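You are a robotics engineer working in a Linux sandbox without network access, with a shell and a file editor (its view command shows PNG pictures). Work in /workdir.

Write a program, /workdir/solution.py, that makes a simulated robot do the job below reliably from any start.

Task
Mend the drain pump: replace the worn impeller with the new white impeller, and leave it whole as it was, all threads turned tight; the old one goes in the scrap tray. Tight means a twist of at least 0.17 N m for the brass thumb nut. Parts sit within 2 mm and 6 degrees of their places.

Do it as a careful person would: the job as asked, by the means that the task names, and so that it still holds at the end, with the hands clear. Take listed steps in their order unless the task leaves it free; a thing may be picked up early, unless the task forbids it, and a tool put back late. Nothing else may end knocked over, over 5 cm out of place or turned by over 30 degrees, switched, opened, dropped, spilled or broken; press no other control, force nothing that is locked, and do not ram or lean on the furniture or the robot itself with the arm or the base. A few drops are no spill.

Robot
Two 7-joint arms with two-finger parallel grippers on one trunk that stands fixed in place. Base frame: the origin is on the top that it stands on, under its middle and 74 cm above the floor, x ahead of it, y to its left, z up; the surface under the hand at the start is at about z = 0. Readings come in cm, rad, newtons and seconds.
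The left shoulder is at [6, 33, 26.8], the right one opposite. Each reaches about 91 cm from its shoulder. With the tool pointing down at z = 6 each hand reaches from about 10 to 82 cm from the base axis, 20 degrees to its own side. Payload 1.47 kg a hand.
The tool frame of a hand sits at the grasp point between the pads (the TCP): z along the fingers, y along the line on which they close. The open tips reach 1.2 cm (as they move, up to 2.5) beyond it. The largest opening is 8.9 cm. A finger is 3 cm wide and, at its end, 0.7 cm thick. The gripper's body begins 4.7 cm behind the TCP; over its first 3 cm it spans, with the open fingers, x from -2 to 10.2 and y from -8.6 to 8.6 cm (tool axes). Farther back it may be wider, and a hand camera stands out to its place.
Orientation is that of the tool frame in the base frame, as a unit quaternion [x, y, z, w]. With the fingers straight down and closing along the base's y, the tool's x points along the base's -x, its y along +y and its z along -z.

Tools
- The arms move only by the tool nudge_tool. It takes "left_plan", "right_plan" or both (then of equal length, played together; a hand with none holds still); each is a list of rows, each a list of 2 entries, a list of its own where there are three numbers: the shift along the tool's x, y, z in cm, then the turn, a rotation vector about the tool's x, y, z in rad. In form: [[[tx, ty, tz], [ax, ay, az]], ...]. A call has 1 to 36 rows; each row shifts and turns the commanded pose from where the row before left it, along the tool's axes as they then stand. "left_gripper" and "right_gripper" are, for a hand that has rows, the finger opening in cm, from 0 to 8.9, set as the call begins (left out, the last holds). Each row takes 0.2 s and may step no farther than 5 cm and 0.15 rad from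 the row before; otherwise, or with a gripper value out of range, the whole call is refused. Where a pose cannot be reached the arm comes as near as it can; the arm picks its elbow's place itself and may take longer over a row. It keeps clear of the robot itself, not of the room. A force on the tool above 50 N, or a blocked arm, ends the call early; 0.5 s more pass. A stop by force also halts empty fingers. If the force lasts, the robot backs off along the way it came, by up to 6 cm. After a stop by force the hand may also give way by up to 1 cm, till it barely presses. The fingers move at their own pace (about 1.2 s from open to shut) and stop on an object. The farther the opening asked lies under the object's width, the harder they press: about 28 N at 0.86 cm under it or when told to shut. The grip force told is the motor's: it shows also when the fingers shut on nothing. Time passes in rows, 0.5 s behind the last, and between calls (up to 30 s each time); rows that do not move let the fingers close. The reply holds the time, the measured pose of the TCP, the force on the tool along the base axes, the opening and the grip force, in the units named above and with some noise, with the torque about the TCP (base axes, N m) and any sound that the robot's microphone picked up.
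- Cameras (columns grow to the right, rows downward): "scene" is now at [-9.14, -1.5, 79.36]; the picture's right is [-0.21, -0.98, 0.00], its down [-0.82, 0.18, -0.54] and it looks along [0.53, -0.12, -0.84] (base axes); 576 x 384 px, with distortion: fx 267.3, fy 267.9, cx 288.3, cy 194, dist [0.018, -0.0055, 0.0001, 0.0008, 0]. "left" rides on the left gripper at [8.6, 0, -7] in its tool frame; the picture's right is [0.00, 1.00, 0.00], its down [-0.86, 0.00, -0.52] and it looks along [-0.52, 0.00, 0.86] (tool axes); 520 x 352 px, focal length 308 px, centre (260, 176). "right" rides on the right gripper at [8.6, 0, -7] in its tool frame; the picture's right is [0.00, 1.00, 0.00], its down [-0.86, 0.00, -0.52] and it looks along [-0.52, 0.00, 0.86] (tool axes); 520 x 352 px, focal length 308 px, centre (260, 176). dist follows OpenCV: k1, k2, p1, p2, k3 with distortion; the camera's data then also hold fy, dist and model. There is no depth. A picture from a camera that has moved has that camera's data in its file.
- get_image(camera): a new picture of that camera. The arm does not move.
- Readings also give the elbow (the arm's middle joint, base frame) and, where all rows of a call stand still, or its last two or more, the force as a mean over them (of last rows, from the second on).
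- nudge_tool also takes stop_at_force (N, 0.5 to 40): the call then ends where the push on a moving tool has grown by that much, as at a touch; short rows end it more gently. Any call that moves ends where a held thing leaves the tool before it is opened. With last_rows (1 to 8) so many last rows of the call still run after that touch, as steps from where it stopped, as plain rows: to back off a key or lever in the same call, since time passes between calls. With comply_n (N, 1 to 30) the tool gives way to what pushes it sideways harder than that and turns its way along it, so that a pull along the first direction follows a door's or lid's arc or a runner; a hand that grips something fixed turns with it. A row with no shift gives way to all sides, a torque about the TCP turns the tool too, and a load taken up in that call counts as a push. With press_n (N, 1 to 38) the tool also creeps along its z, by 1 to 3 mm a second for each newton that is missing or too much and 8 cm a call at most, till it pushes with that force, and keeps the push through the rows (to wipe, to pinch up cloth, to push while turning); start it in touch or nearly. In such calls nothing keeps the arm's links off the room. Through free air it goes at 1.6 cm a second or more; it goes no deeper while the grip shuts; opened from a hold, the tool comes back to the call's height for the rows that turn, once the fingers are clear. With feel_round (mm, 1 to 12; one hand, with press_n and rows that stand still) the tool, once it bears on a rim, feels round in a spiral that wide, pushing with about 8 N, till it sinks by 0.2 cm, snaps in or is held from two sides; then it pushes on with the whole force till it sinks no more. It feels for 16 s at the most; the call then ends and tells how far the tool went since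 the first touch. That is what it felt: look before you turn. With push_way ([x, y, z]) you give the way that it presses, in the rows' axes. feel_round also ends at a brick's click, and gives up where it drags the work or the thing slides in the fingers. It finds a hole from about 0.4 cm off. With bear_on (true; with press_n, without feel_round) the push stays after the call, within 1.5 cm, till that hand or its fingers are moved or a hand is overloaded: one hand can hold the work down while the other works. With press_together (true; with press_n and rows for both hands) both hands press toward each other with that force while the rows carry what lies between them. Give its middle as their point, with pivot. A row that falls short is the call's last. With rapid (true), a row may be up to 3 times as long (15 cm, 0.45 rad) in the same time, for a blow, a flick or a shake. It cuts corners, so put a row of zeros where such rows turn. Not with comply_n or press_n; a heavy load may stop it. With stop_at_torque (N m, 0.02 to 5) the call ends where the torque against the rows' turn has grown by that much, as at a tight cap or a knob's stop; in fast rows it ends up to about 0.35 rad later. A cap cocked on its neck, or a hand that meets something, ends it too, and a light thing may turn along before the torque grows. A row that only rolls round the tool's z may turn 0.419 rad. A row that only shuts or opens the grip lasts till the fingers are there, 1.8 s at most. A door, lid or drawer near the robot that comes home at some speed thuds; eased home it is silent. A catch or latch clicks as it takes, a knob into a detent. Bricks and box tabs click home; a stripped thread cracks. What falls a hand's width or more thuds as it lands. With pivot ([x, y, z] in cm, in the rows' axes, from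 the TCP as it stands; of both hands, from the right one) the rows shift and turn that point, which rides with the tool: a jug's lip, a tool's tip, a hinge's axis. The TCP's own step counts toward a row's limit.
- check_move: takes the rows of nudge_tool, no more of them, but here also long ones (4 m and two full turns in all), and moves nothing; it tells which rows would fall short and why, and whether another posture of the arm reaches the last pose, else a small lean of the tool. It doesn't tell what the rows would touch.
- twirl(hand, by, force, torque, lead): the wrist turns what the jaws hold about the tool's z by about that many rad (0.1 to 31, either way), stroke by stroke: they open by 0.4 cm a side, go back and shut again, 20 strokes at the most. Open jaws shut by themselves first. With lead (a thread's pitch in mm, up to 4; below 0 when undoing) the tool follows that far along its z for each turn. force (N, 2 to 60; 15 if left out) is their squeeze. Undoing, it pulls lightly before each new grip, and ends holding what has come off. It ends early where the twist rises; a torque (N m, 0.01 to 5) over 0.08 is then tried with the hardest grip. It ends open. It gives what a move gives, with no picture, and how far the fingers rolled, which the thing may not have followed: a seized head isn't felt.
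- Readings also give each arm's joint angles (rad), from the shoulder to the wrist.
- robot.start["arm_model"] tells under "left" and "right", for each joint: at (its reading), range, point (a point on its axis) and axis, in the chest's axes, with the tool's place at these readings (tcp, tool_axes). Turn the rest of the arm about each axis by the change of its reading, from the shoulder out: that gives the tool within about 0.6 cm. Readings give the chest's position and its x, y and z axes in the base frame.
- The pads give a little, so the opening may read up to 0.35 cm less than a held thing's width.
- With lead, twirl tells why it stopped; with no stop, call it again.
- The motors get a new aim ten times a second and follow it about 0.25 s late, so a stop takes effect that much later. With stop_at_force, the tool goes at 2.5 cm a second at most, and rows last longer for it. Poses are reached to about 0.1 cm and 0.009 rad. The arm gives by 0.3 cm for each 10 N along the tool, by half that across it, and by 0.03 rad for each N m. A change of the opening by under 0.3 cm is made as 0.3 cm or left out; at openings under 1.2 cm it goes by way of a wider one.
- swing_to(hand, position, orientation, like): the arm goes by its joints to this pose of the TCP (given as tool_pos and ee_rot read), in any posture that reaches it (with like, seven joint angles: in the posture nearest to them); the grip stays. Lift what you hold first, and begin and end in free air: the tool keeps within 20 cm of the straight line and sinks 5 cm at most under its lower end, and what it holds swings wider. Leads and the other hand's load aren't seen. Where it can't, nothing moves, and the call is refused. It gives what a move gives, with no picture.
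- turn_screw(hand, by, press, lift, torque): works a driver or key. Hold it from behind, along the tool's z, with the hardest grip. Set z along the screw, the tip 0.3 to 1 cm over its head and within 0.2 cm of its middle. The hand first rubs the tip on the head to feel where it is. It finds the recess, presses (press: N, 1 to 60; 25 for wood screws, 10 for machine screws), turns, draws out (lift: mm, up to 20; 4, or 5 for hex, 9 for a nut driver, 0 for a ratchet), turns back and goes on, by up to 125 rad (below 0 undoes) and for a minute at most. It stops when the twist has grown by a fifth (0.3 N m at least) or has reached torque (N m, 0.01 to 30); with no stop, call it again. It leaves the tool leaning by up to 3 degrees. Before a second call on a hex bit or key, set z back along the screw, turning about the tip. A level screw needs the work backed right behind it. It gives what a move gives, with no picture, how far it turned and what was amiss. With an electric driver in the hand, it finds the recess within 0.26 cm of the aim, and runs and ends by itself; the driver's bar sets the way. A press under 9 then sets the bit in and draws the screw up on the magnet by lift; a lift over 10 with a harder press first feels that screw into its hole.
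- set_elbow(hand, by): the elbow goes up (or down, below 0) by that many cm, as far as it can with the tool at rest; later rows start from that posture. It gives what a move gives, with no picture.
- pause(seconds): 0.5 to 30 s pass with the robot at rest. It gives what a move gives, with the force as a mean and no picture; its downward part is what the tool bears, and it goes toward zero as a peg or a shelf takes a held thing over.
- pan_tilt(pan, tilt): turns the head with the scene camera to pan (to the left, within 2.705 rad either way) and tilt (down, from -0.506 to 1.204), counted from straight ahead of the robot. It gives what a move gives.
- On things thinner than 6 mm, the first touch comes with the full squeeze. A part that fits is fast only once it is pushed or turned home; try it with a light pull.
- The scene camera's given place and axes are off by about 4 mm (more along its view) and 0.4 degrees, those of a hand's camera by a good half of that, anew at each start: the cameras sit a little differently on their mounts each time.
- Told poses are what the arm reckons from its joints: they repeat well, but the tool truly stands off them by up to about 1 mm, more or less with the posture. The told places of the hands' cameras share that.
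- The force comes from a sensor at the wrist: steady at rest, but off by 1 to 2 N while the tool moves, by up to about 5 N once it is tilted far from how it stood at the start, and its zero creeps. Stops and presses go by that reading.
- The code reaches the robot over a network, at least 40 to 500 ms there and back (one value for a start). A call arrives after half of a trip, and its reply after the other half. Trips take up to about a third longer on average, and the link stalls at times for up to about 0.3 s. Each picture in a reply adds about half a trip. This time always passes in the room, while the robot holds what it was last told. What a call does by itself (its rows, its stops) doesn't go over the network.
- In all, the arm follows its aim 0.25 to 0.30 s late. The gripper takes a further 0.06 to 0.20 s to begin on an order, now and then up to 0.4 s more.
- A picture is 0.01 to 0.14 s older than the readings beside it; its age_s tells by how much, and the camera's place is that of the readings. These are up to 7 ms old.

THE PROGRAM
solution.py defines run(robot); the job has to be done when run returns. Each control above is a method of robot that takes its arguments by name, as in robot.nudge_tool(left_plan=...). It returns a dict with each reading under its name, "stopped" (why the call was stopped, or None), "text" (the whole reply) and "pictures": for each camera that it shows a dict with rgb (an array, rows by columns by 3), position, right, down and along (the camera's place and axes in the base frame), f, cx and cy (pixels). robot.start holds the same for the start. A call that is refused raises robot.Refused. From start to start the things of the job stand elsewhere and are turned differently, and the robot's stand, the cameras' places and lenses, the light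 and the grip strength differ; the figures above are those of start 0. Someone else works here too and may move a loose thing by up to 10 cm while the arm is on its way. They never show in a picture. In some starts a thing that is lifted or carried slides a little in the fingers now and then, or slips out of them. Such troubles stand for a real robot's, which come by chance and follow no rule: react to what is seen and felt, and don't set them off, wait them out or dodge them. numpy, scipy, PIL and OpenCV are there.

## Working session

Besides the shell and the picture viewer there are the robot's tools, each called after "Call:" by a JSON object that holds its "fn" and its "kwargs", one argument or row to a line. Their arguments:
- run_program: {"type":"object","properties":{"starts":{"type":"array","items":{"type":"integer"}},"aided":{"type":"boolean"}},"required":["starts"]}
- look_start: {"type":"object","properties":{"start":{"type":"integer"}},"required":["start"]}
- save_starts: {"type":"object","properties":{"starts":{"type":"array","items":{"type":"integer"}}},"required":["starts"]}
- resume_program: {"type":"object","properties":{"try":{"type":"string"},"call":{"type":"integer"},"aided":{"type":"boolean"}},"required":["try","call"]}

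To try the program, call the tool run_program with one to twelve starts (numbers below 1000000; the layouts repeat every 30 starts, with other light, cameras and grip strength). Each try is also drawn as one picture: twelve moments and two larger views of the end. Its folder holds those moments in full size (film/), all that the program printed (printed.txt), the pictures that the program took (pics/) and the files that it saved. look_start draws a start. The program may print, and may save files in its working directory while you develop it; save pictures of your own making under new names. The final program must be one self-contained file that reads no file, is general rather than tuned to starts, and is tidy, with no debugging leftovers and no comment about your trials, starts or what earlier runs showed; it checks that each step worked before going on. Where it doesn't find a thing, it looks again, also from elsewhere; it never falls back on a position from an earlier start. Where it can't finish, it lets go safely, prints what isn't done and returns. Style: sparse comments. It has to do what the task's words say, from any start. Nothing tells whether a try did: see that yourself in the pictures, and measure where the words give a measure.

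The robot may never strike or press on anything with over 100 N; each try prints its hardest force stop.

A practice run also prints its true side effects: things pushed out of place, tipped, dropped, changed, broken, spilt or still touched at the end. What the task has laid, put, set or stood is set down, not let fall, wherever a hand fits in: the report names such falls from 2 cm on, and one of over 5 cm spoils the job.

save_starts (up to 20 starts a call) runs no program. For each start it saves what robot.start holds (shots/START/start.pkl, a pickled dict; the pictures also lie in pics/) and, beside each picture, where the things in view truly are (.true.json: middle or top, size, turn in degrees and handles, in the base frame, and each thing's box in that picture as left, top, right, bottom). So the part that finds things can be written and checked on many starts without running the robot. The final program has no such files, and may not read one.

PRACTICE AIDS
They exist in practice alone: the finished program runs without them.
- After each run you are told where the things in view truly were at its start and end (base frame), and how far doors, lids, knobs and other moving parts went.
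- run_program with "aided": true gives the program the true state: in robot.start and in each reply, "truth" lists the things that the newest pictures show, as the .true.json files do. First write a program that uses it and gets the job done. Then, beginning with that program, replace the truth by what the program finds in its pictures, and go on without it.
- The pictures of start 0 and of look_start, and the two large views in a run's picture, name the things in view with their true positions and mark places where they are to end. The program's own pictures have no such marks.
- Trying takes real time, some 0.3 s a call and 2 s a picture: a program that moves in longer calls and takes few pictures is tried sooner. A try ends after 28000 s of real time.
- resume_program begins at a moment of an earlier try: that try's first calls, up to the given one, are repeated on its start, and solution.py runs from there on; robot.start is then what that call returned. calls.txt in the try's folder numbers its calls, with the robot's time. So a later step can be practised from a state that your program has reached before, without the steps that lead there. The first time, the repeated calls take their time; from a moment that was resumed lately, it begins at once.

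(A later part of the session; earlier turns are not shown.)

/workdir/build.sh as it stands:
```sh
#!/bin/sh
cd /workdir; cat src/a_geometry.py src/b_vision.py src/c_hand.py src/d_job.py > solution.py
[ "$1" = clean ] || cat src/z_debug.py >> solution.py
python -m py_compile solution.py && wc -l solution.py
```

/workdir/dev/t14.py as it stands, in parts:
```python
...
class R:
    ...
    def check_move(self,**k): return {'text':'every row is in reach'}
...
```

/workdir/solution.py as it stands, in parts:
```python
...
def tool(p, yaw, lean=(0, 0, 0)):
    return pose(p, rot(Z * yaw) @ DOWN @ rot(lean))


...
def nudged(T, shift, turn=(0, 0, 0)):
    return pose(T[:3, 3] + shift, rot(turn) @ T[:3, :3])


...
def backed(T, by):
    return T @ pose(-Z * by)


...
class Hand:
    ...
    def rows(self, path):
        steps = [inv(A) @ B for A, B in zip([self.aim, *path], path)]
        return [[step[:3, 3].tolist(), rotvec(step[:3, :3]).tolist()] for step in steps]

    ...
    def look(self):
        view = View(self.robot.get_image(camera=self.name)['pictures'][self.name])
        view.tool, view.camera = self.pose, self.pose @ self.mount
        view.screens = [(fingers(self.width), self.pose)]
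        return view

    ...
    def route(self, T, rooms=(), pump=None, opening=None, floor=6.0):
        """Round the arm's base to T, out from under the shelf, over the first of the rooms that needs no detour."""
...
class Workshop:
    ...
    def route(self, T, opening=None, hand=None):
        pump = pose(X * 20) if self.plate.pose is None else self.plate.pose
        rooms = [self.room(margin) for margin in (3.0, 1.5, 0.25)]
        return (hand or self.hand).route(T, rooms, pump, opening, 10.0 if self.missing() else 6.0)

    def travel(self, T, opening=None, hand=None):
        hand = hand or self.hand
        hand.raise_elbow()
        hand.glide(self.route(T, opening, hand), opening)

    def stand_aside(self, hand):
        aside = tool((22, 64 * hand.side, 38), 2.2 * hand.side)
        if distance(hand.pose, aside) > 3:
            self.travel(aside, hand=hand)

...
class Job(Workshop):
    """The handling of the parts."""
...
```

```bash
cd /workdir; sed -n 340,660p src/d_job.py; cat src/z_debug.py
```

```text
                if self.repeats >= (2 if 'not found' in str(mishap) else 7):
                    raise
                print(f'Trying again: {mishap}.')

    def back_off(self):
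        hand = self.hand
        if hand:
            if hand.squeezing and not hand.load:
                hand.grip(hand.width + PLAY)
            if hand.aim[2, 3] < 22:
                hand.touch(raised(hand.aim, 6.0) if hand.load else backed(hand.aim, 6.0), 15, 1.0)

    def transfer(self, part, put):
        if self.hand.load is not part:
            if part is self.worn and self.tray.pose is None:
                self.find_tray()
            if part.pose is None:
                self.find(part)
            self.fetch(part)
        self.check_hold()
        put(part)

    # Picking up

    def choose_grip(self, part):
        """Switch to a hand that can grip the part and bring it on; return the tool's pose and the width."""
        T = part.pose
        goals = [self.plate.pose] + [self.tray.pose] * (part is self.worn)
        for kind in [part.grips] * bool(part.seated or tilt(T) < 0.1) + [part.pinches] * (not part.seated):
            grips = self.clear_of_studs(kind(T)) if part.seated and part.shape is IMPELLER else kind(T)
            for hand in self.hands_for(T, *goals):
                options = []
                for grip, width, cost in self.ranked(grips, self.pump_parts() if part.seated else [part], hand)[:40]:
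                    seats = self.seatings(part, inv(grip) @ T, hand)
                    crosswise = part in (self.lid, self.housing) and abs(grip[:3, 1] @ T[:3, 1]) < 0.5
                    options.append((cost + 2 * crosswise + (seats[0][2] if seats else 6), grip, width))
                for _, grip, width in sorted(options, key=lambda option: option[0]):
                    self.use(hand)
                    if hand.can_follow(self.route(backed(grip, 6.0), width + PLAY) + [grip]):
                        return part.pose @ inv(T) @ grip, width
        part.lose(T)
        raise Mishap(f'the {part.name} is out of reach')

    def clear_of_studs(self, grips):
        return [grip for grip in grips if abs(grip[0][:3, 1] @ self.plate.pose[:3, 1]) < 0.5]

    def seatings(self, part, held, hand):
        """The grips that put the held part on its seat; none if it is not held squarely."""
        if slant(held) > 0.25 or abs(move(held, part.band)[0]) > 0.8:
            return []
        turns = {NUT: 16, IMPELLER: 4}.get(part.shape, 1)
        seat = self.plate.pose @ part.seat
        grips = [(seat @ upright(0 * Z, TURN * k / turns) @ inv(held), part.width, 0) for k in range(turns)]
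        return self.ranked(self.clear_of_studs(grips) if part.shape is IMPELLER else grips, self.pump_parts(), hand)

    def fetch(self, part):
        grip, width = self.choose_grip(part)
        hand, held = self.hand, inv(grip) @ part.pose
        self.travel(backed(grip, 6.0), width + PLAY)
        self.recognise(part)
        grip = part.pose @ inv(held)
        hand.go(backed(grip, 3.0))
        if hand.touch(grip, 6):
            if not part.seated:
                part.lose(part.pose)
            raise Mishap(f'the fingers met something on the way to the {part.name}')
        self.recognise(part)
        if distance(grip @ held, part.pose) > 0.3:
            raise Mishap(f'the {part.name} has moved')
        if part.seated and part.shape is NUT:
            self.unscrew(part)
        else:
            hand.grip(0)
        if abs(hand.width - width) > 0.4:
            part.lose(part.pose)
            raise Mishap(f'the fingers missed the {part.name}')
        hand.load, hand.held = part, inv(hand.pose) @ part.pose
        hand.held[1, 3] = held[1, 3]
        below = Room(self.items(), 0.5, 1.5).clearance(move(part.pose, part.points), 4.0)
        rise = max(-below, STUD_TOP + 1.5 - part.pose[2, 3] if part.seated and part.shape is not IMPELLER else 3.2)
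        if hand.touch(raised(hand.aim, rise), 40, 0.3 if part.pose[2, 3] > 5 else 1.0):
            hand.release()
            part.lose(part.pose)
            raise Mishap(f'the {part.name} does not come free')
        part.seated = False

    def unscrew(self, nut):
        hand = self.hand
        for _ in range(7):
            before = hand.pose[2, 3]
            if 'come off' in hand.call('twirl', hand=hand.name, by=-31, force=25, lead=-1):
                nut.pose = raised(nut.pose, hand.pose[2, 3] - before)
                return
            hand.grip(nut.opening)
            self.recognise(nut)
            hand.go(tool(move(nut.pose, Z * nut.reach), yaw_and_lean(hand.pose)[0]))
        raise Mishap(f'the {nut.name} does not come off its thread')

    def check_hold(self):
        """Measure how the load lies in the fingers, in case it has slid; return the view."""
        hand, part = self.hand, self.hand.load
        view = hand.look()
        last, y = hand.pose @ hand.held, hand.pose[:3, 1]
        x = np.cross(y, last[:3, 2])
        z = np.cross(x, y)
        axes, spin = np.c_[x, y, z], 0.2 if part.period else 0.001
        free = view.unhidden()
        evidence = [(view, view.mask(part.colour) & free & grown(view.silhouette((part.shape, last)), 35), free)]
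        steps = [(0.3 * x, 0 * Z), (0.3 * z, 0 * Z), (0 * Z, 0.1 * y), (0 * Z, spin / 2 * z)]
        guess = climb(lambda T: overlap(part.shape, T, evidence), last, steps)[1]
        T, score = refine([view], part.shape, last, [0.03, 0.03, 0.01, 0.003, 0.005, spin / 10], axes=axes)
        for start in (last, guess):
            other, merit = refine([view], part.shape, start, [0.4, 0.04, 0.4, 0.01, 0.2, spin], axes=axes)
            if merit > score + 0.04:
                T, score = other, merit
        hand.sure = score > GOOD_FIT * 0.8
        if hand.sure:
            hand.held = inv(hand.pose) @ T
        view.screens.append((part.shape, hand.pose @ hand.held))
        return view

    # Putting down

    def free_spots(self, part):
        """Tool poses that put the load on bare table near the pump, as upright as can be; the handiest first."""
        hand = self.hand
        _, lean, height = part.stance(hand.held, hand.width)
        yaw, pump = yaw_and_lean(hand.aim)[0], self.plate.pose[:2, 3]
        spots = [tool((x, y, height), yaw + turn, lean) for x in np.arange(10, 66, 2.0) for y in np.arange(-50, 52, 2.0)
                 for turn in np.arange(4) * np.pi / 2]
        spots.sort(key=lambda T: norm(T[:2, 3] - pump) + 2 * abs(hand.roll(T) - hand.roll(hand.aim))
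                   + 4 * self.jitter())
        wood, bulk, wrist = self.table.mask('wood'), hand.bulk(hand.width + PLAY), sphere(150) * 12 - Z * 31
        on_bench = Room(self.items() + [(WALL, self.plate.pose)], 2.0, 0)
        askew = bool(tilt(tool(0 * Z, 0, lean) @ hand.held) > 0.05)
        for spacing, strain in [(9.0, 0.3)] * askew + [(5.0, 0.3), (3.5, 0.6), (2.0, 0.9)]:
            around, apart = self.room(spacing / 2), self.room(spacing)
            for T in spots:
                outline = move(T @ hand.held, part.shape.corners) * [1, 1, 0]
                if (apart.clearance(outline) >= 0 and hand.strain(T) < strain
                        and self.table.sample(wood, outline).all() and around.clearance(move(T, bulk)) > -0.6
                        and (slant(T) < 0.4 or on_bench.clearance(move(T, wrist)) > 0)):
                    yield T

    def park(self, part):
        hand, refused = self.hand, []
        held = hand.held
        for T in self.free_spots(part):
            if any(distance(T, other) < 7 and norm(difference(T, other)[1]) < 1 for other in refused):
                continue
            refused.append(T)
            route = self.route(raised(T, 7.0))
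            if hand.can_follow(route + [T]):
                hand.glide(route)
                P = move(T @ held, part.shape.corners)
                patch = Shape([Box((P.min(0) - 1.5) * [1, 1, 0], (P.max(0) + 1.5) * [1, 1, 0] + Z * 0.1)])
                if self.check_hold().share('wood', patch, pose(), self.items()) > 0.85:
                    return self.set_down(part, T @ held, 0.0)
        raise Mishap(f'there is no room to put the {part.name} down')

    def set_down(self, part, T, floor):
        """Lower the load at about the pose T till it touches the floor, let go, and see that it stands."""
        hand = self.hand

        def height(A):
            return move(A, hand.bulk())[:, 2].min() - floor

        def over(by):
            A = T @ inv(hand.held)
            return raised(A, by - height(A))

        hand.go(over(1.2))
        self.check_hold()
        touched = hand.touch(over(-0.7 - 0.3 * self.repeats), 4, 0.2)
        if not touched or height(hand.pose) > 0.5 + 0.3 * self.repeats:
            raise Mishap(f'the {part.name} did not meet the surface where it should')
        hand.release()
        hand.touch(backed(hand.aim, 6.0), 15, 1.0)
        if tilt(part.pose) > 0.25 or not hand.sure:
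            part.lose(part.pose)
            raise Mishap(f'the {part.name} may not stand upright yet')
        part.pose = upright([*part.pose[:2, 3], floor], rotvec(part.pose[:3, :3])[2])
        self.recognise(part)

    def tray_spots(self, part):
        """Grips that put the load in the tray; a lean helps where the tray stands close to the arm's base."""
        hand, tray = self.hand, self.tray.pose
        across = rot(Z * hand.polar(tray)[1]) @ Y
        return [(nudged(tray @ upright((x, y, TRAY_FLOOR + part.radius * lean), yaw), 0 * Z, across * lean)
                 @ inv(hand.held), part.width, np.hypot(x, y) / 3 + 8 * lean)
                for x in (-1.5, 0, 1.5) for y in (-2.5, 0, 2.5) for lean in (0, 0.2) for yaw in np.arange(8) * TURN / 8]

    def scrap(self, part):
        hand = self.hand
        for _ in range(4):
            tray = self.tray.pose
            if tray is None or slant(hand.held) > 0.35:
                break
            options = self.ranked(self.tray_spots(part), [], hand)
            route = options and self.route(raised(options[0][0], 10.0))
            if not options or not hand.can_follow(route + [options[0][0]]):
                break
            T = options[0][0] @ hand.held
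            hand.glide(route)
            self.tray.pose = self.tray_in(self.check_hold())
            if self.tray.pose is None:
                self.tray.lose(tray)
            elif distance(tray, self.tray.pose) < 1.0:
                return self.set_down(part, nudged(T, difference(tray, self.tray.pose)[0]), TRAY_FLOOR)
        self.park(part)
        raise Mishap(f'the {part.name} could not be brought to the tray')

    # Fitting

    def fit(self, part):
        hand = self.hand
        options = self.seatings(part, hand.held, hand)
        if not options or not hand.sure:
            self.park(part)
            raise Mishap(f'the {part.name} has to be gripped anew')
        seat = options[0][0] @ hand.held
        entry = (SHAFT_TOP if part.shape is IMPELLER else STUD_TOP) - seat[2, 3]
        started = {NUT: 0.8, IMPELLER: 1.25}.get(part.shape, 0.15)

        def gap():
            return (hand.pose @ hand.held)[2, 3] - seat[2, 3]

        self.travel(raised(seat @ inv(hand.held), entry + 2.0))
        for offset in (0 * X, 0 * X, X, -X, Y, -Y):
            self.check_hold()
            if not hand.sure or slant(hand.held) > 0.3:
                raise Mishap(f'the {part.name} has slid in the fingers')
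            hand.go(raised(nudged(seat, 0.1 * offset) @ inv(hand.held), entry + 0.5), 1.0)
            hand.touch(raised(nudged(seat, 0.1 * offset) @ inv(hand.held), -0.4), 8, 0.25)
            if started <= gap() < 0.5:
                hand.press(10, 0.6, feel_round=2)
            if gap() < started:
                break
            hand.touch(raised(hand.aim, entry + 1.5 - gap()), 30)
        else:
            self.park(part)
            raise Mishap(f'the {part.name} does not go on')
        if part.shape is IMPELLER:
            hand.touch(raised(hand.aim, -1.5), 20, 0.2)
        hand.release()
        part.seated = True
        if part.shape is NUT:
            self.tighten(part)
        elif part.shape is IMPELLER:
            self.push_home(part)
        hand.touch(raised(hand.aim, 6.0), 15, 1.0)
        self.check_seat(part, seat)

    def push_home(self, part):
        hand = self.hand
        top = part.seat[2, 3] + part.shape.height + fingertip(0)
        over = tool([*self.plate.pose[:2, 3], top], yaw_and_lean(hand.aim)[0])
        hand.touch(raised(hand.aim, 5.0), 15, 1.0)
        hand.go(raised(over, 2.0), opening=0)
        hand.grip(0)
        hand.touch(raised(over, -0.5), 6, 0.2)
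        hand.press(27, 1.6)
        hand.press(38, 2.4)
        hand.go(raised(hand.aim, 3.0), 1.0)
        hand.grip(part.opening)

    def tighten(self, nut):
        hand = self.hand
        seat = self.plate.pose @ nut.seat

        def centre():
            hand.grip(nut.opening)
            self.recognise(nut)
            hand.go(tool(move(nut.pose, Z * nut.reach), yaw_and_lean(hand.pose)[0]), 1.0)

        centre()
        for _ in range(6):
            stopped = hand.call('twirl', hand=hand.name, by=31, force=15, lead=1, torque=0.3)
            centre()
            if 'twist' in stopped or 'torque' in stopped:
                break
        for _ in range(5):
            start = tool(move(seat, Z * nut.reach), hand.polar(seat)[1] + hand.side * np.pi + 0.5)
            hand.glide(hand.route(start))
            hand.grip(0)
            if abs(hand.width - nut.width) > 0.4:
                raise Mishap(f'the {nut.name} is not on its stud')
            turn = [nudged(hand.aim, 0 * Z, -Z * angle) for angle in np.arange(0.03, 1.0, 0.03)]
            stopped = hand.follow(turn, stop_at_torque=0.27)
            hand.grip(nut.opening)
            if 'torque' in stopped:
                return
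        raise Mishap(f'the {nut.name} does not get tight')

    def check_seat(self, part, seat):
        part.pose = seat
        spread = THREADED if part.shape is NUT else MOUNTED
        T, score = refine([self.hand.look()], part.shape, seat, spread, self.items(part, self.motor))
        if score < GOOD_FIT or distance(seat, T) > 0.2:
            raise Mishap(f'the {part.name} is not on its seat')

    def withdraw(self):
        if self.hand:
            if self.hand.load:
                self.park(self.hand.load)
            self.stand_aside(self.hand)


def run(robot):
    job = Job(robot)
    steps = job.steps()
    try:
        while steps:
            job.attempt(steps[0][1])
            steps.pop(0)
    except (Mishap, robot.Refused) as trouble:
        print(f'Stopped: {trouble}. Not done: {"; ".join(name for name, _ in steps)}.')
    try:
        job.attempt(job.withdraw)
    except (Mishap, robot.Refused) as trouble:
        print(f'The arm could not withdraw: {trouble}.')


# ---- development tracing ----
import time as _time, pickle as _pickle, traceback as _tb
_DROPS = set()   # practice only: (name of the part, kind of carry) to let fall once
_NDROPS = 3
_LIMIT = 2300
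_S = dict(n=0, truth={}, t=0, job=None, carries=Counter(), drop=None)
def _f(a, d=2): return np.round(np.asarray(a, float), d).tolist()
def _pose(T):
    if T is None: return None
    return f'{_f(T[:3,3])} yaw {np.degrees(np.arctan2(T[1,0],T[0,0])):.1f} tilt {np.degrees(tilt(T)):.1f}'
class _Abort(Exception): pass
class _Robot:
    def __init__(self, r): self.r = r; self.start = r.start; self.Refused = r.Refused
    def __getattr__(self, name):
        def f(**kw):
            if _S['t'] > _LIMIT: raise _Abort()
            rep = getattr(self.r, name)(**kw); _S['n'] += 1; _S['t'] = rep.get('time_s', _S['t'])
            if 'truth' in rep: _S['truth'] = rep['truth']
            h = kw.get('hand') or ('left' if 'left_plan' in kw else 'right' if 'right_plan' in kw else None)
            o = {k: v for k, v in kw.items() if 'plan' not in k and k != 'hand'}
            if name == 'check_move':
                if not rep['text'].startswith('every'): print(f"#{_S['n']} check_move {h}", rep['text'][:300].replace('\n', ' | '))
            elif h:
                T = pose(rep[h + '_tool_pos'], Rotation.from_quat(rep[h + '_ee_rot']).as_matrix()); y, l = yaw_and_lean(T)
                std = ('time_s', 'left_', 'right_', 'chest', 'head', 'left j', 'right j')
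                extra = ' | '.join(x for x in rep['text'].split('\n') if x and not x.startswith(std))
                print(f"#{_S['n']} {name[:5]} {h[0]} n{len(kw.get(h + '_plan', []))} {o or ''} t{rep['time_s']:.0f} p{rep[h + '_tool_pos']} y{y:.2f} l{_f(l[:2])} F{rep[h + '_force']} w{rep[h + '_gripper_width']} g{rep[h + '_grasp_force']} j{_f(rep[h + '_joint angles'], 1)} {extra[:400]}")
            else: print(f"#{_S['n']} {name} {o}")
            return rep
        return f
_NAMES = {'thumb': 'nut', 'lid': 'lid', 'housing': 'housing', 'worn': 'worn', 'white': 'white', 'tray': 'tray'}
def _true(name):
    key = next((v for k, v in _NAMES.items() if k in name), '?')
    return [(t['centre'], t.get('yaw'), t.get('tilt'), t.get('foot_top_z')) for t in _S['truth'] if key in t['name'] and 'centre' in t]
_refine = refine
def refine(views, shape, T, spread, others=(), **k):
    A, s = _refine(views, shape, T, spread, others, **k)
    if len(views) == 1: print(f'     refine {s:.2f} {_pose(A)} moved {_f(difference(T, A)[0])}')
    return A, s
_adjust = adjust
def adjust(scene, spread, *a):
    x, s = _adjust(scene, spread, *a)
    if len(x) > 6: print('     adjust %.2f' % s, _f(x, 3))
    return x, s
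def _trace(name):
    g = getattr(Job, name)
    def f(self, *a, **k):
        _S['job'] = self
        part = next((p for p in a if isinstance(p, Thing)), None); c0 = _time.process_time()
        if name not in ('check_hold', 'recognise', 'clues', 'identify', 'choose_grip'): print(f'== {name} {part.name if part else ""} t{_S["t"]:.0f}')
        if name in ('park', 'fit', 'scrap'):
            if (part.name, name) in _DROPS: _DROPS.remove((part.name, name)); _S['drop'] = part
        try: r = g(self, *a, **k)
        except Mishap as e:
            if not getattr(e, 'shown', 0): print(f'!! {name}: {e}', _true(part.name) if part else ''); e.shown = 1
            raise
        cpu = f'cpu {_time.process_time() - c0:.1f}'
        if name == 'check_hold':
            h = self.hand; print('   held', h.sure, _f(h.held[:3, 3]), _f(rotvec(DOWN @ h.held[:3, :3]), 3), _pose(h.pose @ h.held), _true(h.load.name))
        if name == 'recognise': print('   recognised', part.name, _pose(part.pose), _true(part.name))
        if name == 'clues': print('   clues', part.name, _f(r, 1), _true(part.name), cpu)
        if name == 'identify': print('   identify', part.name, r, _pose(part.pose), part.seated, _true(part.name), cpu)
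        if name == 'choose_grip': print('   grip', self.hand.name, _f(r[0][:3, 3]), _f(np.r_[yaw_and_lean(r[0])]), r[1], cpu)
        if name in ('set_down', 'check_seat'): print('   now', _pose(part.pose), _true(part.name))
        return r
    setattr(Job, name, f)
for _n in 'survey calibrate find find_tray clues identify recognise choose_grip fetch unscrew check_hold park set_down scrap fit push_home tighten check_seat withdraw'.split(): _trace(_n)
_glide = Hand.glide
def _g(self, path, opening=None):
    if _S['drop'] is not None and self.load is _S['drop'] and len(path) > 3:
        _S['drop'] = None; w = self.width
        _glide(self, path[:max(1, int(len(path) * np.random.default_rng(int(_S['t'] * 1000)).uniform(0.1, 1)))])
        part, self.load = self.load, None; print('!! PRACTICE DROP', part.name)
        self.grip(w + 1.0); self.grip(0); part.lose(self.pose)
        raise Mishap(f'the {part.name} was dropped for practice')
    return _glide(self, path, opening)
Hand.glide = _g
_look = Hand.look; _V = []
def _l(self):
    v = _look(self); j = _S['job']
    _V.append(dict(n=_S['n'], hand=self.name, tool=v.tool, camera=v.camera, width=self.width, load=self.load and self.load.name, held=self.held, things={t.name: t.pose for t in j.things}, seated=[p.name for p in j.parts if p.seated], truth=_S['truth']))
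    return v
Hand.look = _l
_run = run
def run(robot):
    import io, contextlib
    buf = io.StringIO(); t0 = _time.process_time()
    carries = [(p, k) for p in ('first thumb nut', 'second thumb nut', 'lid', 'housing') for k in ('park', 'fit')] + [('worn impeller', 'scrap'), ('white impeller', 'fit')]
    rng = np.random.default_rng(int(np.asarray(robot.start['pictures']['scene']['rgb']).sum()))
    _DROPS.update(carries[k] for k in rng.permutation(10)[:_NDROPS])
    try:
        with contextlib.redirect_stdout(buf): _run(_Robot(robot))
    except _Abort:
        print('PRACTICE TIME LIMIT')
    except Exception:
        buf.write(_tb.format_exc()); print(_tb.format_exc()[-700:])
    text = buf.getvalue(); open('trace.txt', 'w').write(text); _pickle.dump(_V, open('views.pkl', 'wb'))
    L = [l[:150].replace('Trying again: ', '') for l in text.split('\n') if l.startswith(('Trying', 'Stopped', 'The arm'))]
    print('\n'.join(L[:8] + L[8:][-2:]))
    print('cpu %.0f' % (_time.process_time() - t0))
```

```bash
cd /workdir; cat src/b_vision.py; cat dev/t15.py; cat dev/tr.sh; cat dev/show.py; cat dev/ed.py; sed -n 1,60p dev/t14.py
```

```text
# Vision

# Log ratios of red and blue to green, and log brightness, all relative to the table's wood.
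COLOURS = {
    'wood': lambda r, b, light: (abs(r) < 0.1) & (abs(b) < 0.15) & (light > -0.6),
    'blue': lambda r, b, light: (r < -0.33) & (b > 0.55),
    'red': lambda r, b, light: (r > 0.3) & (b > -0.1),
    'brass': lambda r, b, light: (r < 0.45) & ((b < -0.3) | (b + r < -0.15)),
    'glare': lambda r, b, light: (r < -0.08) & (r > -0.4) & (b < 0.6) & (light > 0.25),
    'pale': lambda r, b, light: (r < 0.0) & (r > -0.36) & (b > 0.13) & (b < 0.6) & (light > -1.4),
    'white': lambda r, b, light: (r < 0.0) & (r > -0.36) & (b > 0.13) & (b < 0.6) & (light > -0.33),
    'brown': lambda r, b, light: (abs(r) < 0.2) & (b > -0.25) & (b < 0.25),
}


def grown(mask, pixels):
    return cv2.dilate(mask.astype(np.uint8), np.ones((2 * pixels + 1,) * 2, np.uint8)) > 0


def shrunk(mask, pixels):
    return ~grown(~mask, pixels)


def blur(image, sigma):
    return cv2.GaussianBlur(image.astype(np.float32), (0, 0), sigma)


def blobs(mask, least=12):
    n, labels, stats, _ = cv2.connectedComponentsWithStats(mask.astype(np.uint8))
    order = np.argsort(-stats[1:, cv2.CC_STAT_AREA])[:25] + 1
    return [labels == k for k in order if stats[k, cv2.CC_STAT_AREA] >= least]


def hulls(masks, size):
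    out = np.zeros(size, np.uint8)
    for mask in masks:
        cv2.fillConvexPoly(out, cv2.convexHull(cv2.findNonZero(mask.astype(np.uint8))), 1)
    return out > 0


def middle(mask):
    m = cv2.moments(mask.astype(np.uint8), True)
    return np.array([m['m10'], m['m01']]) / max(m['m00'], 1)


class View:
    """A picture with its camera. screens are the (shape, pose) pairs that ride in front of the lens."""

    def __init__(self, picture):
        rgb = np.asarray(picture['rgb'])
        self.size = rgb.shape[:2]
        self.f = np.array([picture['f'], picture.get('fy', picture['f'])])
        self.c = np.array([picture['cx'], picture['cy']]) - 0.5
        self.k = picture.get('dist', (0, 0))[:2]
        self.camera = pose(picture['position'], np.c_[picture['right'], picture['down'], picture['along']])
        self.tool, self.screens = None, []
        self.tone = blur(rgb, 0.7)
        red, green, blue = np.log(self.tone + 6).transpose(2, 0, 1)
        self.chroma = np.stack([red - green, blue - green, green])
        woody = (abs(self.chroma[0] - 0.28) < 0.18) & (abs(self.chroma[1] + 0.53) < 0.25) & (green > 4.2)
        wood = np.median(self.chroma[:, woody], 1) if woody.mean() > 0.03 else np.array([0.26, -0.44, 4.95])
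        self.chroma -= wood[:, None, None]

    def mask(self, colour):
        mask = COLOURS[colour](*self.chroma)
        if colour == 'brass':
            sides = grown(shrunk(mask, 1), 1)
            for glare in blobs(self.mask('glare')):
                if np.count_nonzero(grown(glare, 5) & sides) > 0.02 * np.count_nonzero(glare):
                    mask |= grown(glare, 1)
        elif colour == 'brown':  # it differs from the wood only by its fine detail
            detail = blur(abs(self.chroma[2] - blur(self.chroma[2], 1.5)), 1.5)
            rough = binary_fill_holes(mask & (detail > max(0.008, 3 * np.percentile(detail, 25))))
            mask &= grown(shrunk(rough, 3), 2)
        elif colour == 'white':
            mask = shrunk(grown(mask, 3), 3) & self.mask('pale')
        elif colour == 'red':
            mask = hulls(blobs(mask), self.size)
        return mask

    def project(self, P):
        q = (P - self.camera[:3, 3]) @ self.camera[:3, :3]
        n = q[..., :2] / np.maximum(q[..., 2:], 0.5)
        r2 = np.minimum((n * n).sum(-1, keepdims=True), 3)
        return self.c + self.f * n * (1 + r2 * (self.k[0] + r2 * self.k[1]))

    def rays(self, uv):
        d = (uv - self.c) / self.f
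        r2 = (d * d).sum(-1, keepdims=True)
        return np.concatenate([d / (1 + r2 * (self.k[0] + r2 * self.k[1])), r2 * 0 + 1], -1) @ self.camera[:3, :3].T

    def ground(self, uv, z=0.0):
        d = self.rays(uv)
        return self.camera[:3, 3] + d * (z - self.camera[2, 3]) / min(d[2], -1e-3)

    def inside(self, uv):
        return ((uv > 3) & (uv < np.array(self.size[::-1]) - 4)).all(-1)

    def sample(self, mask, P):
        """The mask's values where the points show."""
        uv = self.project(P)
        column, row = np.moveaxis(np.where(self.inside(uv)[..., None], uv, 0).round().astype(int), -1, 0)
        return mask[row, column] & self.inside(uv) & ((P - self.camera[:3, 3]) @ self.camera[:3, 2] > 1)

    def specks(self, mask, radius):
        """The mask without the blobs that are too large for a thing of that radius on or near the table."""
        _, labels, stats, centres = cv2.connectedComponentsWithStats(mask.astype(np.uint8))
        ranges = np.array([norm(self.ground(uv, 15.0) - self.camera[:3, 3]) for uv in centres])
        return mask & (stats[:, cv2.CC_STAT_AREA] * ranges ** 2 < 5 * (self.f[0] * radius) ** 2)[labels]

    def silhouette(self, *items):
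        mask = np.zeros(self.size, np.uint8)
        for shape, T in items:
            uv = np.clip(self.project(move(T, shape.corners)), -4000, 4000)
            for corners in np.split(np.round(uv * 16).astype(np.int32), shape.cuts):
                cv2.fillConvexPoly(mask, cv2.convexHull(corners), 1, shift=4)
        return mask.view(bool)

    def unhidden(self, others=(), margin=1):
        return ~grown(self.silhouette(*self.screens, *others), margin)

    def share(self, colour, shape, T, others=()):
        """How much of the shape's visible area has that colour."""
        row, column = np.nonzero(self.silhouette((shape, T)) & self.unhidden())
        row, column = row[::len(row) // 1500 + 1], column[::len(row) // 1500 + 1]
        D = self.rays(np.c_[column, row])
        depths = [s.depth(move(inv(S), self.camera[:3, 3]), D @ S[:3, :3]) for s, S in ((shape, T), *others)]
        seen = np.argmin(depths, 0) == 0
        return np.count_nonzero(self.mask(colour)[row, column][seen]) / (np.count_nonzero(seen) + 1)

    def outline(self, shape, T, others=()):
        """The shape's visible edge points, with their pixels and the normals there."""
        eye = self.camera[:3, 3]
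        P, D = shape.edges(move(inv(T), eye))
        W = move(T, P)
        uv = self.project(W)
        along = self.project(move(T, P + 0.01 * D)) - uv
        length = norm(along, axis=1)
        keep = self.inside(uv) & (length > 0.015)
        for other, S in (*self.screens, *others):
            keep &= ~other.hides(move(inv(S), W), move(inv(S), eye))
        return P[keep], uv[keep], (along[keep] / length[keep, None])[:, ::-1] * [1, -1]

    def find_edges(self, uv, normal, reach):
        """How far along each normal the likeliest edge lies, and how strong it is.

        Over a long reach the outline is shifted as a whole."""
        if not len(uv):
            return np.zeros(0), np.zeros(0)
        s = np.arange(-reach - 1.5, reach + 1.6, 0.5)
        across = (uv[:, None] + s[:, None] * normal[:, None]).astype(np.float32)
        along = (normal[:, None, ::-1] * [1, -1]).astype(np.float32)
        profile = np.mean([cv2.remap(self.tone, across + k * along, None, cv2.INTER_LINEAR,
                                     borderMode=cv2.BORDER_REPLICATE) for k in (-1, 0, 1)], 0)
        slope = norm(profile[:, 2:] - profile[:, :-2], axis=2)
        s, inner = s[2:-2], slope[:, 1:-1]
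        row = np.arange(len(uv))
        strength = inner / (profile[:, 2:-2].mean(2) + 30)
        if reach > 5:
            grid = np.mgrid[-reach:reach + 1, -reach:reach + 1].reshape(2, -1).T
            shifts = grid[norm(grid, axis=1) <= reach] @ normal.T
            index = np.round((shifts - s[0]) * 2).astype(int)
            best = (strength / (strength + 0.08))[row, index].sum(1).argmax()
            return shifts[best], strength[row, index[best]]
        strength *= (inner >= slope[:, :-2]) & (inner > slope[:, 2:])
        best = (strength / (strength + 0.08) * np.exp(-(s / reach) ** 2)).argmax(1)
        a, b, c = (slope[row, best + k] for k in range(3))
        return s[best] + np.clip(0.25 * (a - c) / np.minimum(a - 2 * b + c, -1e-6), -0.25, 0.25), strength[row, best]


def adjust(scene, spread, reaches=(8, 4, 3, 2, 1.5, 1.5)):
    """Fit the numbers x of scene(x), a list of (view, shape, pose, others), to the edges in the pictures.

    Returns x and the share of the outline that lies on an edge."""
    stiffness = np.asarray(spread, float) ** -2
    x = np.zeros(len(spread))
    for reach in reaches:
        marks = []
        for view, shape, T, others in scene(x):
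            P, uv, normal = view.outline(shape, T, others)
            shift, strength = view.find_edges(uv, normal, reach)
            marks.append((P, uv + shift[:, None] * normal, normal, strength))

        def misses(at):
            return np.concatenate([((view.project(move(T, P)) - uv) * normal).sum(1)
                                   for (view, _, T, _), (P, uv, normal, _) in zip(scene(at), marks)])

        trust = np.concatenate([mark[3] for mark in marks]) ** 2
        trust /= trust + 0.05 ** 2
        first = misses(x)
        J = np.array([(misses(x + e * 1e-4) - first) * 1e4 for e in np.eye(len(x))]).T
        step = np.zeros(len(x))
        for _ in range(5):
            w = trust / (1 + ((first + J @ step) / (0.3 * reach)) ** 2) ** 2
            step = -np.linalg.solve(J.T @ (w[:, None] * J) + np.diag(stiffness), J.T @ (w * first) + x * stiffness)
        x = x + step
    return x, (trust * np.exp(-((first + J @ step) / 0.9) ** 2)).sum() / (len(trust) + 5)


def refine(views, shape, T, spread, others=(), axes=np.eye(3)):
    """Fit one shape's pose to the edges; spread is how far it may shift along and turn about the axes."""
    centre = pose(Z * shape.height / 2)

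    def placed(x):
        return nudged(T @ centre, axes @ x[:3], axes @ x[3:]) @ inv(centre)

    x, score = adjust(lambda x: [(view, shape, placed(x), others) for view in views], spread)
    return placed(x), score


def overlap(shape, T, evidence):
    """How well the shape's silhouettes match the blobs of evidence, a list of (view, blob, pixels that count)."""
    both, either = 0, 1
    for view, blob, free in evidence:
        own = view.silhouette((shape, T)) & free
        both, either = both + np.count_nonzero(own & blob), either + np.count_nonzero(own | blob)
    return both / either


def climb(merit, T, steps, rounds=4):
    """Improve a pose by steps, each a shift and a turn, that are halved from round to round."""
    best = merit(T)
    for size in 0.5 ** np.arange(rounds):
        for _ in range(12):
            tries = [nudged(T, s * np.array(shift), s * np.array(turn)) for shift, turn in steps for s in (size, -size)]
            merits = [merit(A) for A in tries]
            if max(merits) <= best:
                break
            best, T = max(merits), tries[int(np.argmax(merits))]
    return best, T


def match_blobs(view, shape, mask, free, height=0.0, least=0.5):
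    """Upright poses at that height in which the shape's silhouette fits a blob of the mask; the best first."""
    found, level = [], height + shape.height / 2
    radius = norm(shape.corners[:, :2], axis=1).max()
    steps = [(X * radius / 8, 0 * Z), (Y * radius / 8, 0 * Z), (0 * Z, Z * 0.12)]
    for blob in blobs(mask & free):
        target, evidence, tries = view.ground(middle(blob), level), [(view, blob, free)], []
        for yaw in np.arange(-4, 4) * np.pi / 8:
            T = upright([*target[:2], height], yaw)
            own = view.silhouette((shape, T)) & free
            if least / 1.3 < np.count_nonzero(blob) / (np.count_nonzero(own) + 1) < 2:
                tries.append(nudged(T, target - view.ground(middle(own), level)))
        tries.sort(key=lambda A: -overlap(shape, A, evidence))
        found += [climb(lambda A: overlap(shape, A, evidence), T, steps) for T in tries[:2]]
    return sorted((f for f in found if f[0] > least), key=lambda f: -f[0])


def match_freely(part, seed, evidence):
    """Poses near the seed, turned any way, in which the part's silhouettes fit the evidence."""
    attitudes = [rot(Z * heading) @ rot(Y * tip) @ rot(Z * spin)
                 for tip in np.linspace(0, np.pi, 7)
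                 for heading in np.linspace(0, TURN, max(1, round(12 * np.sin(tip))), endpoint=False)
                 for spin in np.arange(0, max(part.period - 0.1, 0.1), np.pi / 6)]
    steps = [(axis * part.radius / 6, 0 * Z) for axis in (X, Y, Z)] + [(0 * Z, axis * 0.2) for axis in (X, Y, Z)]
    foot = pose(-part.centre)

    def merit(C):
        return overlap(part.shape, C @ foot, evidence)

    for count in (2, 7):
        starts = sorted((pose(seed, R) for R in attitudes), key=merit)[-count:]
        fits = sorted((climb(merit, C, steps, 3) for C in starts), key=lambda fit: -fit[0])
        best = fits[0][1]
        seed = best[:3, 3]
    fits += [climb(merit, best @ pose(R=rot(axis * np.pi)), steps, 3) for axis in (X, Y)]
    return [C @ foot for _, C in fits]

# offline: grip choice and righting for the recorded drops
exec(open('/workdir/dev/t14.py').read().split("if __name__=='__main__'")[0])
for run,name,W,tr in samples():
    if not re.search(sys.argv[1],run+' '+name): continue
    j=job_at(run,W[0][0]); part=next(p for p in j.parts if p.name==name); V=[get(*w) for w in W]
    C=j.clues(part,V)
    if not any(j.identify(part,V,c) for c in C[:3]): print(run,name,'not found'); continue
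    for h in j.hands: h.pump=j.plate.pose; h.load=None; h.aim=h.pose=tool((22,64*h.side,38),2.2*h.side); h.width=7
    j.hand=j.hands[0]; j.stand_aside=lambda h:None; j.missing=lambda:False
    s=f'{run[9:]} {name[:8]} at {np.round(part.pose[:3,3],0)}'; 
    for k in range(4):
        s+=f' | tilt {np.degrees(tilt(part.pose)):.0f}'
        t=time.time()
        try: grip,width=j.choose_grip(part)
        except Mishap as e: s+=f' {e}'; break
        h=j.hand; h.load=part; h.held=inv(grip)@part.pose; h.width=width; h.aim=h.pose=raised(grip,5)
        s+=f' {h.name[0]} slant {np.degrees(slant(grip)):.0f} w{width} {time.time()-t:.0f}s'
        if j.seatings(part,h.held,h): s+=' SEAT'; break
        t=time.time(); T=next(j.free_spots(part),None)
        if T is None: s+=' no spot'; break
        A=T@h.held; s+=f' put slant {np.degrees(slant(T)):.0f} tilt {np.degrees(tilt(A)):.0f} gap {move(A,part.shape.corners)[:,2].min():.2f} {time.time()-t:.0f}s'
        A=part.settled(A); part.pose=raised(A,-move(A,part.shape.corners)[:,2].min()); h.load=None; part.seated=False
    print(s,flush=True)
#!/bin/sh
# tr.sh run pattern before after : compact trace excerpt round the first match
grep -v 'get_image\|     refine\|pan_tilt' runs/$1/trace.txt | sed "s/{.[a-z]*_gripper.: \([0-9.]\{1,4\}\)[0-9]*}/o\1/; s/stopped in row \([0-9]*\) ([a-z]* hand): the force on the tool changed.*/TOUCH \1/; s/{.stop_at_force.: \([0-9]*\)}/f\1/; s/stops so far: [0-9]*, the hardest at [0-9]* N//; s/, /,/g; s/ nudge//" | grep -m${5:-1} -B$3 -A$4 "$2" | cut -c1-${W:-190}
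# show.py out run:n run:n ... : recorded hand views with the model drawn in
exec(open('/workdir/dev/t14.py').read().split("if __name__=='__main__'")[0])
ims=[]
for a in sys.argv[2:]:
    run,n=a.split(':'); W=views(run); n=min(k for k in W if k>=int(n)); d,f=W[n]; j=job_at(run,d); v=get(d,f)
    items=[(t.shape,t.pose) for t in j.things if t.pose is not None and t.name!=d['load']]+j.columns
    if d['load']: items.append((next(p for p in j.parts if p.name==d['load']).shape,d['tool']@d['held']))
    im=draw(v,items,None,1); cv2.putText(im,f'{run} {n}',(3,14),0,0.5,(255,0,255),2); ims.append(im)
save(sys.argv[1],ims,3)
def sub(f,*pairs):
    s=open(f).read()
    for a,b in pairs:
        assert s.count(a)==1,(f,s.count(a),a)
        s=s.replace(a,b)
    open(f,'w').write(s)
def swap(f,start,end,new):
    s=open(f).read(); a=s.index(start); b=s.index(end,a+1) if end else len(s)
    open(f,'w').write(s[:a]+new+s[b:])
exec(open('/workdir/dev/data.py').read())
import time
class R:
    start=pickle.load(open('shots/2/start.pkl','rb'))
    def check_move(self,**k): return {'text':'every row is in reach'}
_J=Job(R())
def job_at(run,d):
    j=_J
    for t in j.things: t.pose=d['things'].get(t.name); t.seated=False
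    for p in j.parts: p.seated=p.pose is not None and distance(p.pose,j.plate.pose@p.seat)<0.3
    f=sorted(glob.glob(f'runs/{run}/pics/*scene.json'))[1][:-5]; j.table=load(f); j.bench=hulls(blobs(j.table.mask('wood'))[:1],j.table.size)
    return j
_ref=refine; LOG=[]
def refine(*a,**k):
    T,s=_ref(*a,**k); LOG.append((T,s)); return T,s
if __name__=='__main__':
  ims=[]
  for run,name,W,tr in samples():
    if not re.search(sys.argv[1],run+' '+name): continue
    j=job_at(run,W[0][0]); part=next(p for p in j.parts if p.name==name); V=[get(*w) for w in W]
    t=time.time(); C=j.clues(part,V); ok=False; LOG.clear()
    for k,c in enumerate(C[:3]):
        if j.identify(part,V,c): ok=True; break
    sc=[s for T,s in LOG if ok and distance(T,part.pose)<0.25 and abs(tilt(T)-tilt(part.pose))<0.1]
    print(run[9:],name,f'{time.time()-t:.0f}s',len(C),ok and (k,np.round(move(part.pose,Z*part.shape.height/2),1).tolist(),round(np.degrees(tilt(part.pose))),float(round(max(sc+[0]),2)),'rival',float(round(max([0]+[s for T,s in LOG if abs(tilt(T)-tilt(part.pose))>0.8]),2)),part.seated),'TRUE',tr and (tr['centre'],tr['tilt']),'' if ok else (np.round(C,0).tolist(),round(max([s for T,s in LOG]+[0]),2)),flush=True)
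    for v in V:
      im=draw(v,[(part.shape,part.pose)] if ok else [],None,1); cv2.putText(im,f"{run[9:]} {name[:5]} {ok}",(3,14),0,0.5,(255,0,255),2); ims.append(im)
  if len(ims)<22: save(sys.argv[2],ims,3)
```

```bash
cd /workdir; ls runs/030*/; cat dev/data.py; R=$(ls -d runs/030*46* | head -1); echo $R; W=150 dev/tr.sh ${R#runs/} 'out of reach' 22 2
```

```text
runs/030_start31/:
calls.txt
film
film.png
pics
printed.txt
solution.py
trace.txt
views.pkl

runs/030_start33/:
calls.txt
film
film.png
pics
printed.txt
solution.py
trace.txt
views.pkl

runs/030_start35/:
calls.txt
film
film.png
pics
printed.txt
solution.py
trace.txt
views.pkl

runs/030_start36/:
calls.txt
film
film.png
pics
printed.txt
solution.py
trace.txt
views.pkl

runs/030_start41/:
calls.txt
film
film.png
pics
printed.txt
solution.py
trace.txt
views.pkl

runs/030_start44/:
calls.txt
film
film.png
pics
printed.txt
solution.py
trace.txt
views.pkl

runs/030_start46/:
calls.txt
film
film.png
pics
printed.txt
solution.py
trace.txt
views.pkl

runs/030_start48/:
calls.txt
film
film.png
pics
printed.txt
solution.py
trace.txt
views.pkl

runs/030_start51/:
calls.txt
film
film.png
pics
printed.txt
solution.py
trace.txt
views.pkl

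runs/030_start53/:
calls.txt
film
film.png
pics
printed.txt
solution.py
trace.txt
views.pkl

runs/030_start57/:
calls.txt
film
film.png
pics
printed.txt
solution.py
trace.txt
views.pkl

runs/030_start58/:
calls.txt
film
film.png
pics
printed.txt
solution.py
trace.txt
views.pkl
exec(open('/workdir/dev/t7.py').read().split("if __name__")[0])
def samples(prefix='027'):
    out=[]
    for run in sorted(glob.glob(f'runs/{prefix}_*')):
        run=run[5:]; W=list(views(run).values()); i=0
        while i<len(W):
            if W[i][0].get('study') and i+2<len(W):
                name=W[i][0]['study']; key={'nut':'thumb','lid':'lid','housing':'housing'}.get(name.split()[-1],name.split()[0])
                others=[T for n,T in W[i][0]['things'].items() if 'nut' in n and 'nut' in name and T is not None]
                tr=[t for d,f in W[i:i+3] for t in d['truth'] if key in t['name'] and 'centre' in t and all(norm(np.array(t['centre'][:2])-o[:2,3])>1.5 for o in others)]
                out.append((run,name,W[i:i+3],tr[-1] if tr else None)); i+=3
            else: i+=1
    return out
runs/030_start46
== survey  t0
#1 set_e l n0 {'by': 20} t1 p[33.88,19.54,36.43] y0.00 l[0.0,0.0] F[0.2,0.1,0.1] w8.88 g0.0 j[1.0,-0.6,-0.4,2.2,-0.2,1.6,-2.5] left hand out of reach,
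#2 l n17  t6 p[22.01,64.01,37.93] y2.19 l[-0.0,0.0] F[-0.2,0.1,0.0] w8.88 g0.1 j[0.1,-0.7,-0.8,2.0,-0.5,1.7,-1.6] 
#3 r n19  t10 p[21.87,-64.02,37.96] y4.08 l[-0.0,0.01] F[0.1,0.1,-0.3] w8.88 g0.1 j[0.1,-0.7,-0.8,2.0,-0.5,1.7,-1.5] 
```

```bash
cd /workdir; W=150 dev/tr.sh 030_start46 'is out of reach' 14 1;  W=150 dev/tr.sh 030_start58 'body' 12 1; grep -n "get_image" runs/030_start46/trace.txt | tail -3
```

```text
== find first thumb nut t283
#49 r n4 o7.0 t285 p[32.54,8.59,25.04] y0.41 l[0.0,0.0] F[0.3,0.1,0.2] w7.03 g0.0 j[0.1,0.1,1.0,1.9,-0.1,1.2,-2.5] 
#51 r n12 o7.0 t289 p[32.52,8.7,24.96] y-1.10 l[0.0,-0.0] F[0.1,0.1,-0.4] w7.03 g0.1 j[0.2,0.1,0.9,1.9,-0.1,1.2,-1.0] 
#53 r n12 o7.0 t292 p[32.49,8.69,25.01] y3.68 l[-0.0,-0.0] F[0.2,-0.2,-0.1] w7.03 g0.0 j[0.3,0.1,0.7,1.9,-0.1,1.2,0.5] 
#55 r n12 o7.0 t296 p[32.54,8.74,24.97] y2.18 l[-0.0,0.0] F[0.3,-0.1,-0.6] w7.03 g0.1 j[0.4,0.1,0.7,1.9,-0.1,1.2,2.0] 
   clues first thumb nut [[6.0,-1.0,0.7]] [([5.8,-1.1,0.8],2.0,0,[0.0,1.5]),([36.8,-0.4,13.5],-90.0,0,[12.8,14.3])] cpu 0.1
#57 r n10 o7.0 t300 p[12.03,-7.0,12.67] y2.53 l[-0.0,0.0] F[-0.1,0.2,0.1] w7.03 g0.1 j[0.7,-0.7,0.7,2.8,0.5,1.0,1.5] 
#59 set_e r n0 {'by': 20} t302 p[12.03,-6.97,12.67] y2.53 l[-0.0,0.0] F[0.0,0.0,-0.2] w7.03 g0.2 j[1.0,-0.6,0.4,2.9,0.3,0.9,1.7] right hand out of rea
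#60 r n13 o7.0 t305 p[12.01,5.03,12.69] y4.10 l[-0.0,0.0] F[0.1,-0.3,-0.2] w7.03 g0.1 j[1.1,-0.1,0.3,2.5,0.1,0.8,0.4] 
#62 r n30 o7.0 t312 p[14.97,-0.98,12.72] y-0.81 l[0.0,0.0] F[0.1,0.1,0.2] w7.03 g0.0 j[1.3,-0.3,0.0,2.7,0.0,0.8,-1.0] 
#64 r n28 o7.0 t319 p[14.99,-1.01,12.74] y0.69 l[-0.0,0.0] F[0.0,0.1,-0.1] w7.03 g0.0 j[1.6,-0.3,-0.3,2.7,-0.1,0.8,-2.4] 
   clues first thumb nut [[6.0,-1.0,0.7]] [([5.8,-1.1,0.8],2.0,0,[0.0,1.5]),([36.8,-0.4,13.5],-90.0,0,[12.8,14.3])] cpu 0.1
   identify first thumb nut True [5.83,-1.1,0.0] yaw -112.7 tilt 0.0 False [([5.8,-1.1,0.8],2.0,0,[0.0,1.5]),([36.8,-0.4,13.5],-90.0,0,[12.8,14.3])] c
== fetch first thumb nut t319
!! choose_grip: the first thumb nut is out of reach [([5.8,-1.1,0.8],2.0,0,[0.0,1.5]),([36.8,-0.4,13.5],-90.0,0,[12.8,14.3])]
Trying again: the first thumb nut is out of reach.
#384 r n1 o0.0 t1060 p[34.82,-4.29,20.25] y2.19 l[0.0,-0.0] F[1.0,-0.2,0.0] w0.0 g23.1 j[0.3,-0.2,0.4,2.3,0.1,1.0,1.7] 
!! fit: the first thumb nut was dropped for practice [([4.4,4.4,1.3],-99.0,90,[-0.5,3.0]),([22.0,0.0,0.8],-80.0,0,[0.0,1.5])]
Trying again: the first thumb nut was dropped for practice.
#385 r n1 o1.2 t1062 p[34.82,-4.29,20.24] y2.19 l[0.0,-0.0] F[0.9,-0.1,-0.1] w1.22 g0.1 j[0.3,-0.2,0.4,2.3,0.1,1.0,1.7] 
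#386 r n6 f15 t1065 p[34.8,-4.29,26.21] y2.19 l[0.0,-0.0] F[0.9,-0.4,-0.1] w1.22 g0.0 j[0.3,-0.3,0.4,2.2,0.1,1.2,1.6] 
== find first thumb nut t1065
#387 r n2 o7.0 t1066 p[34.82,-4.26,25.04] y1.97 l[0.0,-0.0] F[1.0,-0.2,0.3] w7.01 g0.1 j[0.3,-0.2,0.4,2.2,0.1,1.2,1.9] 
#389 r n12 o7.0 t1070 p[34.83,-4.24,25.05] y3.47 l[0.0,-0.0] F[1.0,-0.3,0.0] w7.01 g0.1 j[0.5,-0.2,0.3,2.2,0.1,1.2,0.4] 
#391 r n12 o7.0 t1073 p[34.86,-4.31,25.03] y-1.32 l[0.0,-0.0] F[1.0,-0.5,0.2] w7.01 g0.0 j[0.6,-0.2,0.2,2.2,0.0,1.2,-1.1] 
#393 r n12 o7.0 t1076 p[34.83,-4.29,25.0] y0.19 l[0.0,0.0] F[0.9,0.0,0.1] w7.01 g0.0 j[0.8,-0.2,0.0,2.2,0.0,1.2,-2.6] 
   clues first thumb nut [[4.5,5.0,0.7]] [([4.4,4.4,1.3],-99.0,90,[-0.5,3.0]),([22.0,0.0,0.8],-80.0,0,[0.0,1.5])] cpu 0.1
#395 r n9 o7.0 t1080 p[16.47,2.03,12.72] y0.68 l[-0.0,0.0] F[1.1,-0.2,0.2] w7.01 g0.2 j[1.0,-0.2,0.3,2.6,0.1,0.8,-2.6] 
#397 r n33 o7.0 t1084 p[0.2,3.46,48.47] y0.18 l[-0.0,-0.0] F[1.2,-0.2,0.1] w7.01 g0.1 j[1.1,-0.3,0.5,1.5,0.1,1.8,-1.7] right hand out of reach,approac
!! find: the right arm did not get to its goal [([4.4,4.4,1.3],-99.0,90,[-0.5,3.0]),([22.0,0.0,0.8],-80.0,0,[0.0,1.5])]
285:#198 get_image {'camera': 'right'}
287:#200 get_image {'camera': 'right'}
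289:#202 get_image {'camera': 'right'}
```

```bash
cd /workdir; ./build.sh clean; cat >> solution.py <<'EOF'


def run(robot):
    import pickle
    job = Job(robot)
    for hand in job.hands:
        job.stand_aside(hand)
    hand = job.hands[1]
    V = []
    for p, lean in (((22, -4, 22), 0.5), ((20, -14, 20), 0.0), ((20, 12, 24), 0.4), ((24, 0, 26), 0.0)):
        yaw = np.arctan2(-p[1], -p[0])
        T = tool(p, yaw + np.pi, (0, -lean, 0))
        T = tool(p, yaw, (0, -lean, 0))
        job.travel(T, 7.0, hand)
        v = hand.look(); V.append(v.camera)
    pickle.dump(V, open('cams.pkl', 'wb'))
    job.travel(tool((25, -5, 20), np.pi), 3.7, hand)
    for (x, y) in ((8, 0), (6, -1), (5, 0), (4.4, 4.4), (4.4, -4.4), (2, -7), (0, -9), (-3, -10), (2, -15), (-3, -15), (2, -22)):
        s = f'{x},{y}: '
        for yaw in (np.pi, np.pi / 2, 0, -np.pi / 2):
            for lean in (0, 0.3, 0.6, 0.9):
                away = np.array([x + 6, y, 0.0]); away /= norm(away)
                T = nudged(tool((x, y, 2.4 - 1.2 * lean), np.arctan2(away[1], away[0]) + yaw), 0 * Z, np.cross(Z, away) * lean)
                path = hand.route(backed(T, 10)) + [T]
                coarse = [path[i] for i in np.unique(np.linspace(0, len(path) - 1, 12).astype(int))]
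                t = robot.check_move(right_plan=hand.rows(coarse))['text']
                s += '.' if t.startswith('every') else 'B' if 'body' in t else 'x'
            s += ' '
        print(s)
    print(t)
EOF
```

```text
1498 solution.py
```

Call:
{"fn": "run_program", "kwargs": {
  "starts": [46],
  "aided": true
}}

```text
start 46: the program ran to its end; ended at 82 s after 190 calls; force stops 0; side effects: none; picture: runs/031_start46/film.png
truly, at the start (base frame, cm): white impeller middle [41.3, 17.8, 1.2], turned 157.0 degrees; pump housing middle [35.3, 5.0, 9.4], turned -90.0 degrees; inlet lid middle [36.8, 5.0, 13.6], turned -90.0 degrees; brass thumb nut middle [36.8, 10.4, 13.5], turned -90.0 degrees; brass thumb nut middle [36.8, -0.4, 13.5], turned -90.0 degrees; scrap tray inside top [28.1, -25.6, 0.3], turned -126.0 degrees; leaflet middle [57.5, -6.9, 13.3], turned -95.0 degrees; scrap tray middle [28.1, -25.6, 1.4], turned -126.0 degrees
truly, at the end (base frame, cm): white impeller middle [41.3, 17.8, 1.2], turned 157.0 degrees; pump housing middle [35.3, 5.0, 9.4], turned -90.0 degrees; inlet lid middle [36.8, 5.0, 13.6], turned -90.0 degrees; brass thumb nut middle [36.8, 10.4, 13.5], turned -90.0 degrees; brass thumb nut middle [36.8, -0.4, 13.5], turned -90.0 degrees; scrap tray inside top [28.1, -25.6, 0.3], turned -126.0 degrees; scrap tray middle [28.1, -25.6, 1.4], turned -126.0 degrees; leaflet middle [57.5, -6.9, 13.3], turned -95.0 degrees
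8,0: .... BBBB BB.. BBBB 
6,-1: BBB. BBBB BBB. BBBB 
5,0: BBBB BBBB BBBB BBBB 
4.4,4.4: BBBB BBBB BBBB BBBB 
4.4,-4.4: BBB. BBBB BBBB BBBB 
2,-7: BBxB BBxx BBxx BBBB 
0,-9: .Bxx BBxx BBxx Bxxx 
-3,-10: BBBB BBBB Bxxx Bxxx 
2,-15: BBBx .xxx .xxx .xxx 
-3,-15: BBBB BBBB .xxx .xxx 
2,-22: BBBB Bxxx xxxx Bxxx 
right hand would fall short: row 5, 6, 7, 8, 9, 10, 11, 12 (row 5: joint 2, 4 at its end (1 is at the shoulder); short by 0.6 cm and 0.017 rad; no clear posture reaches the last pose from here)
```

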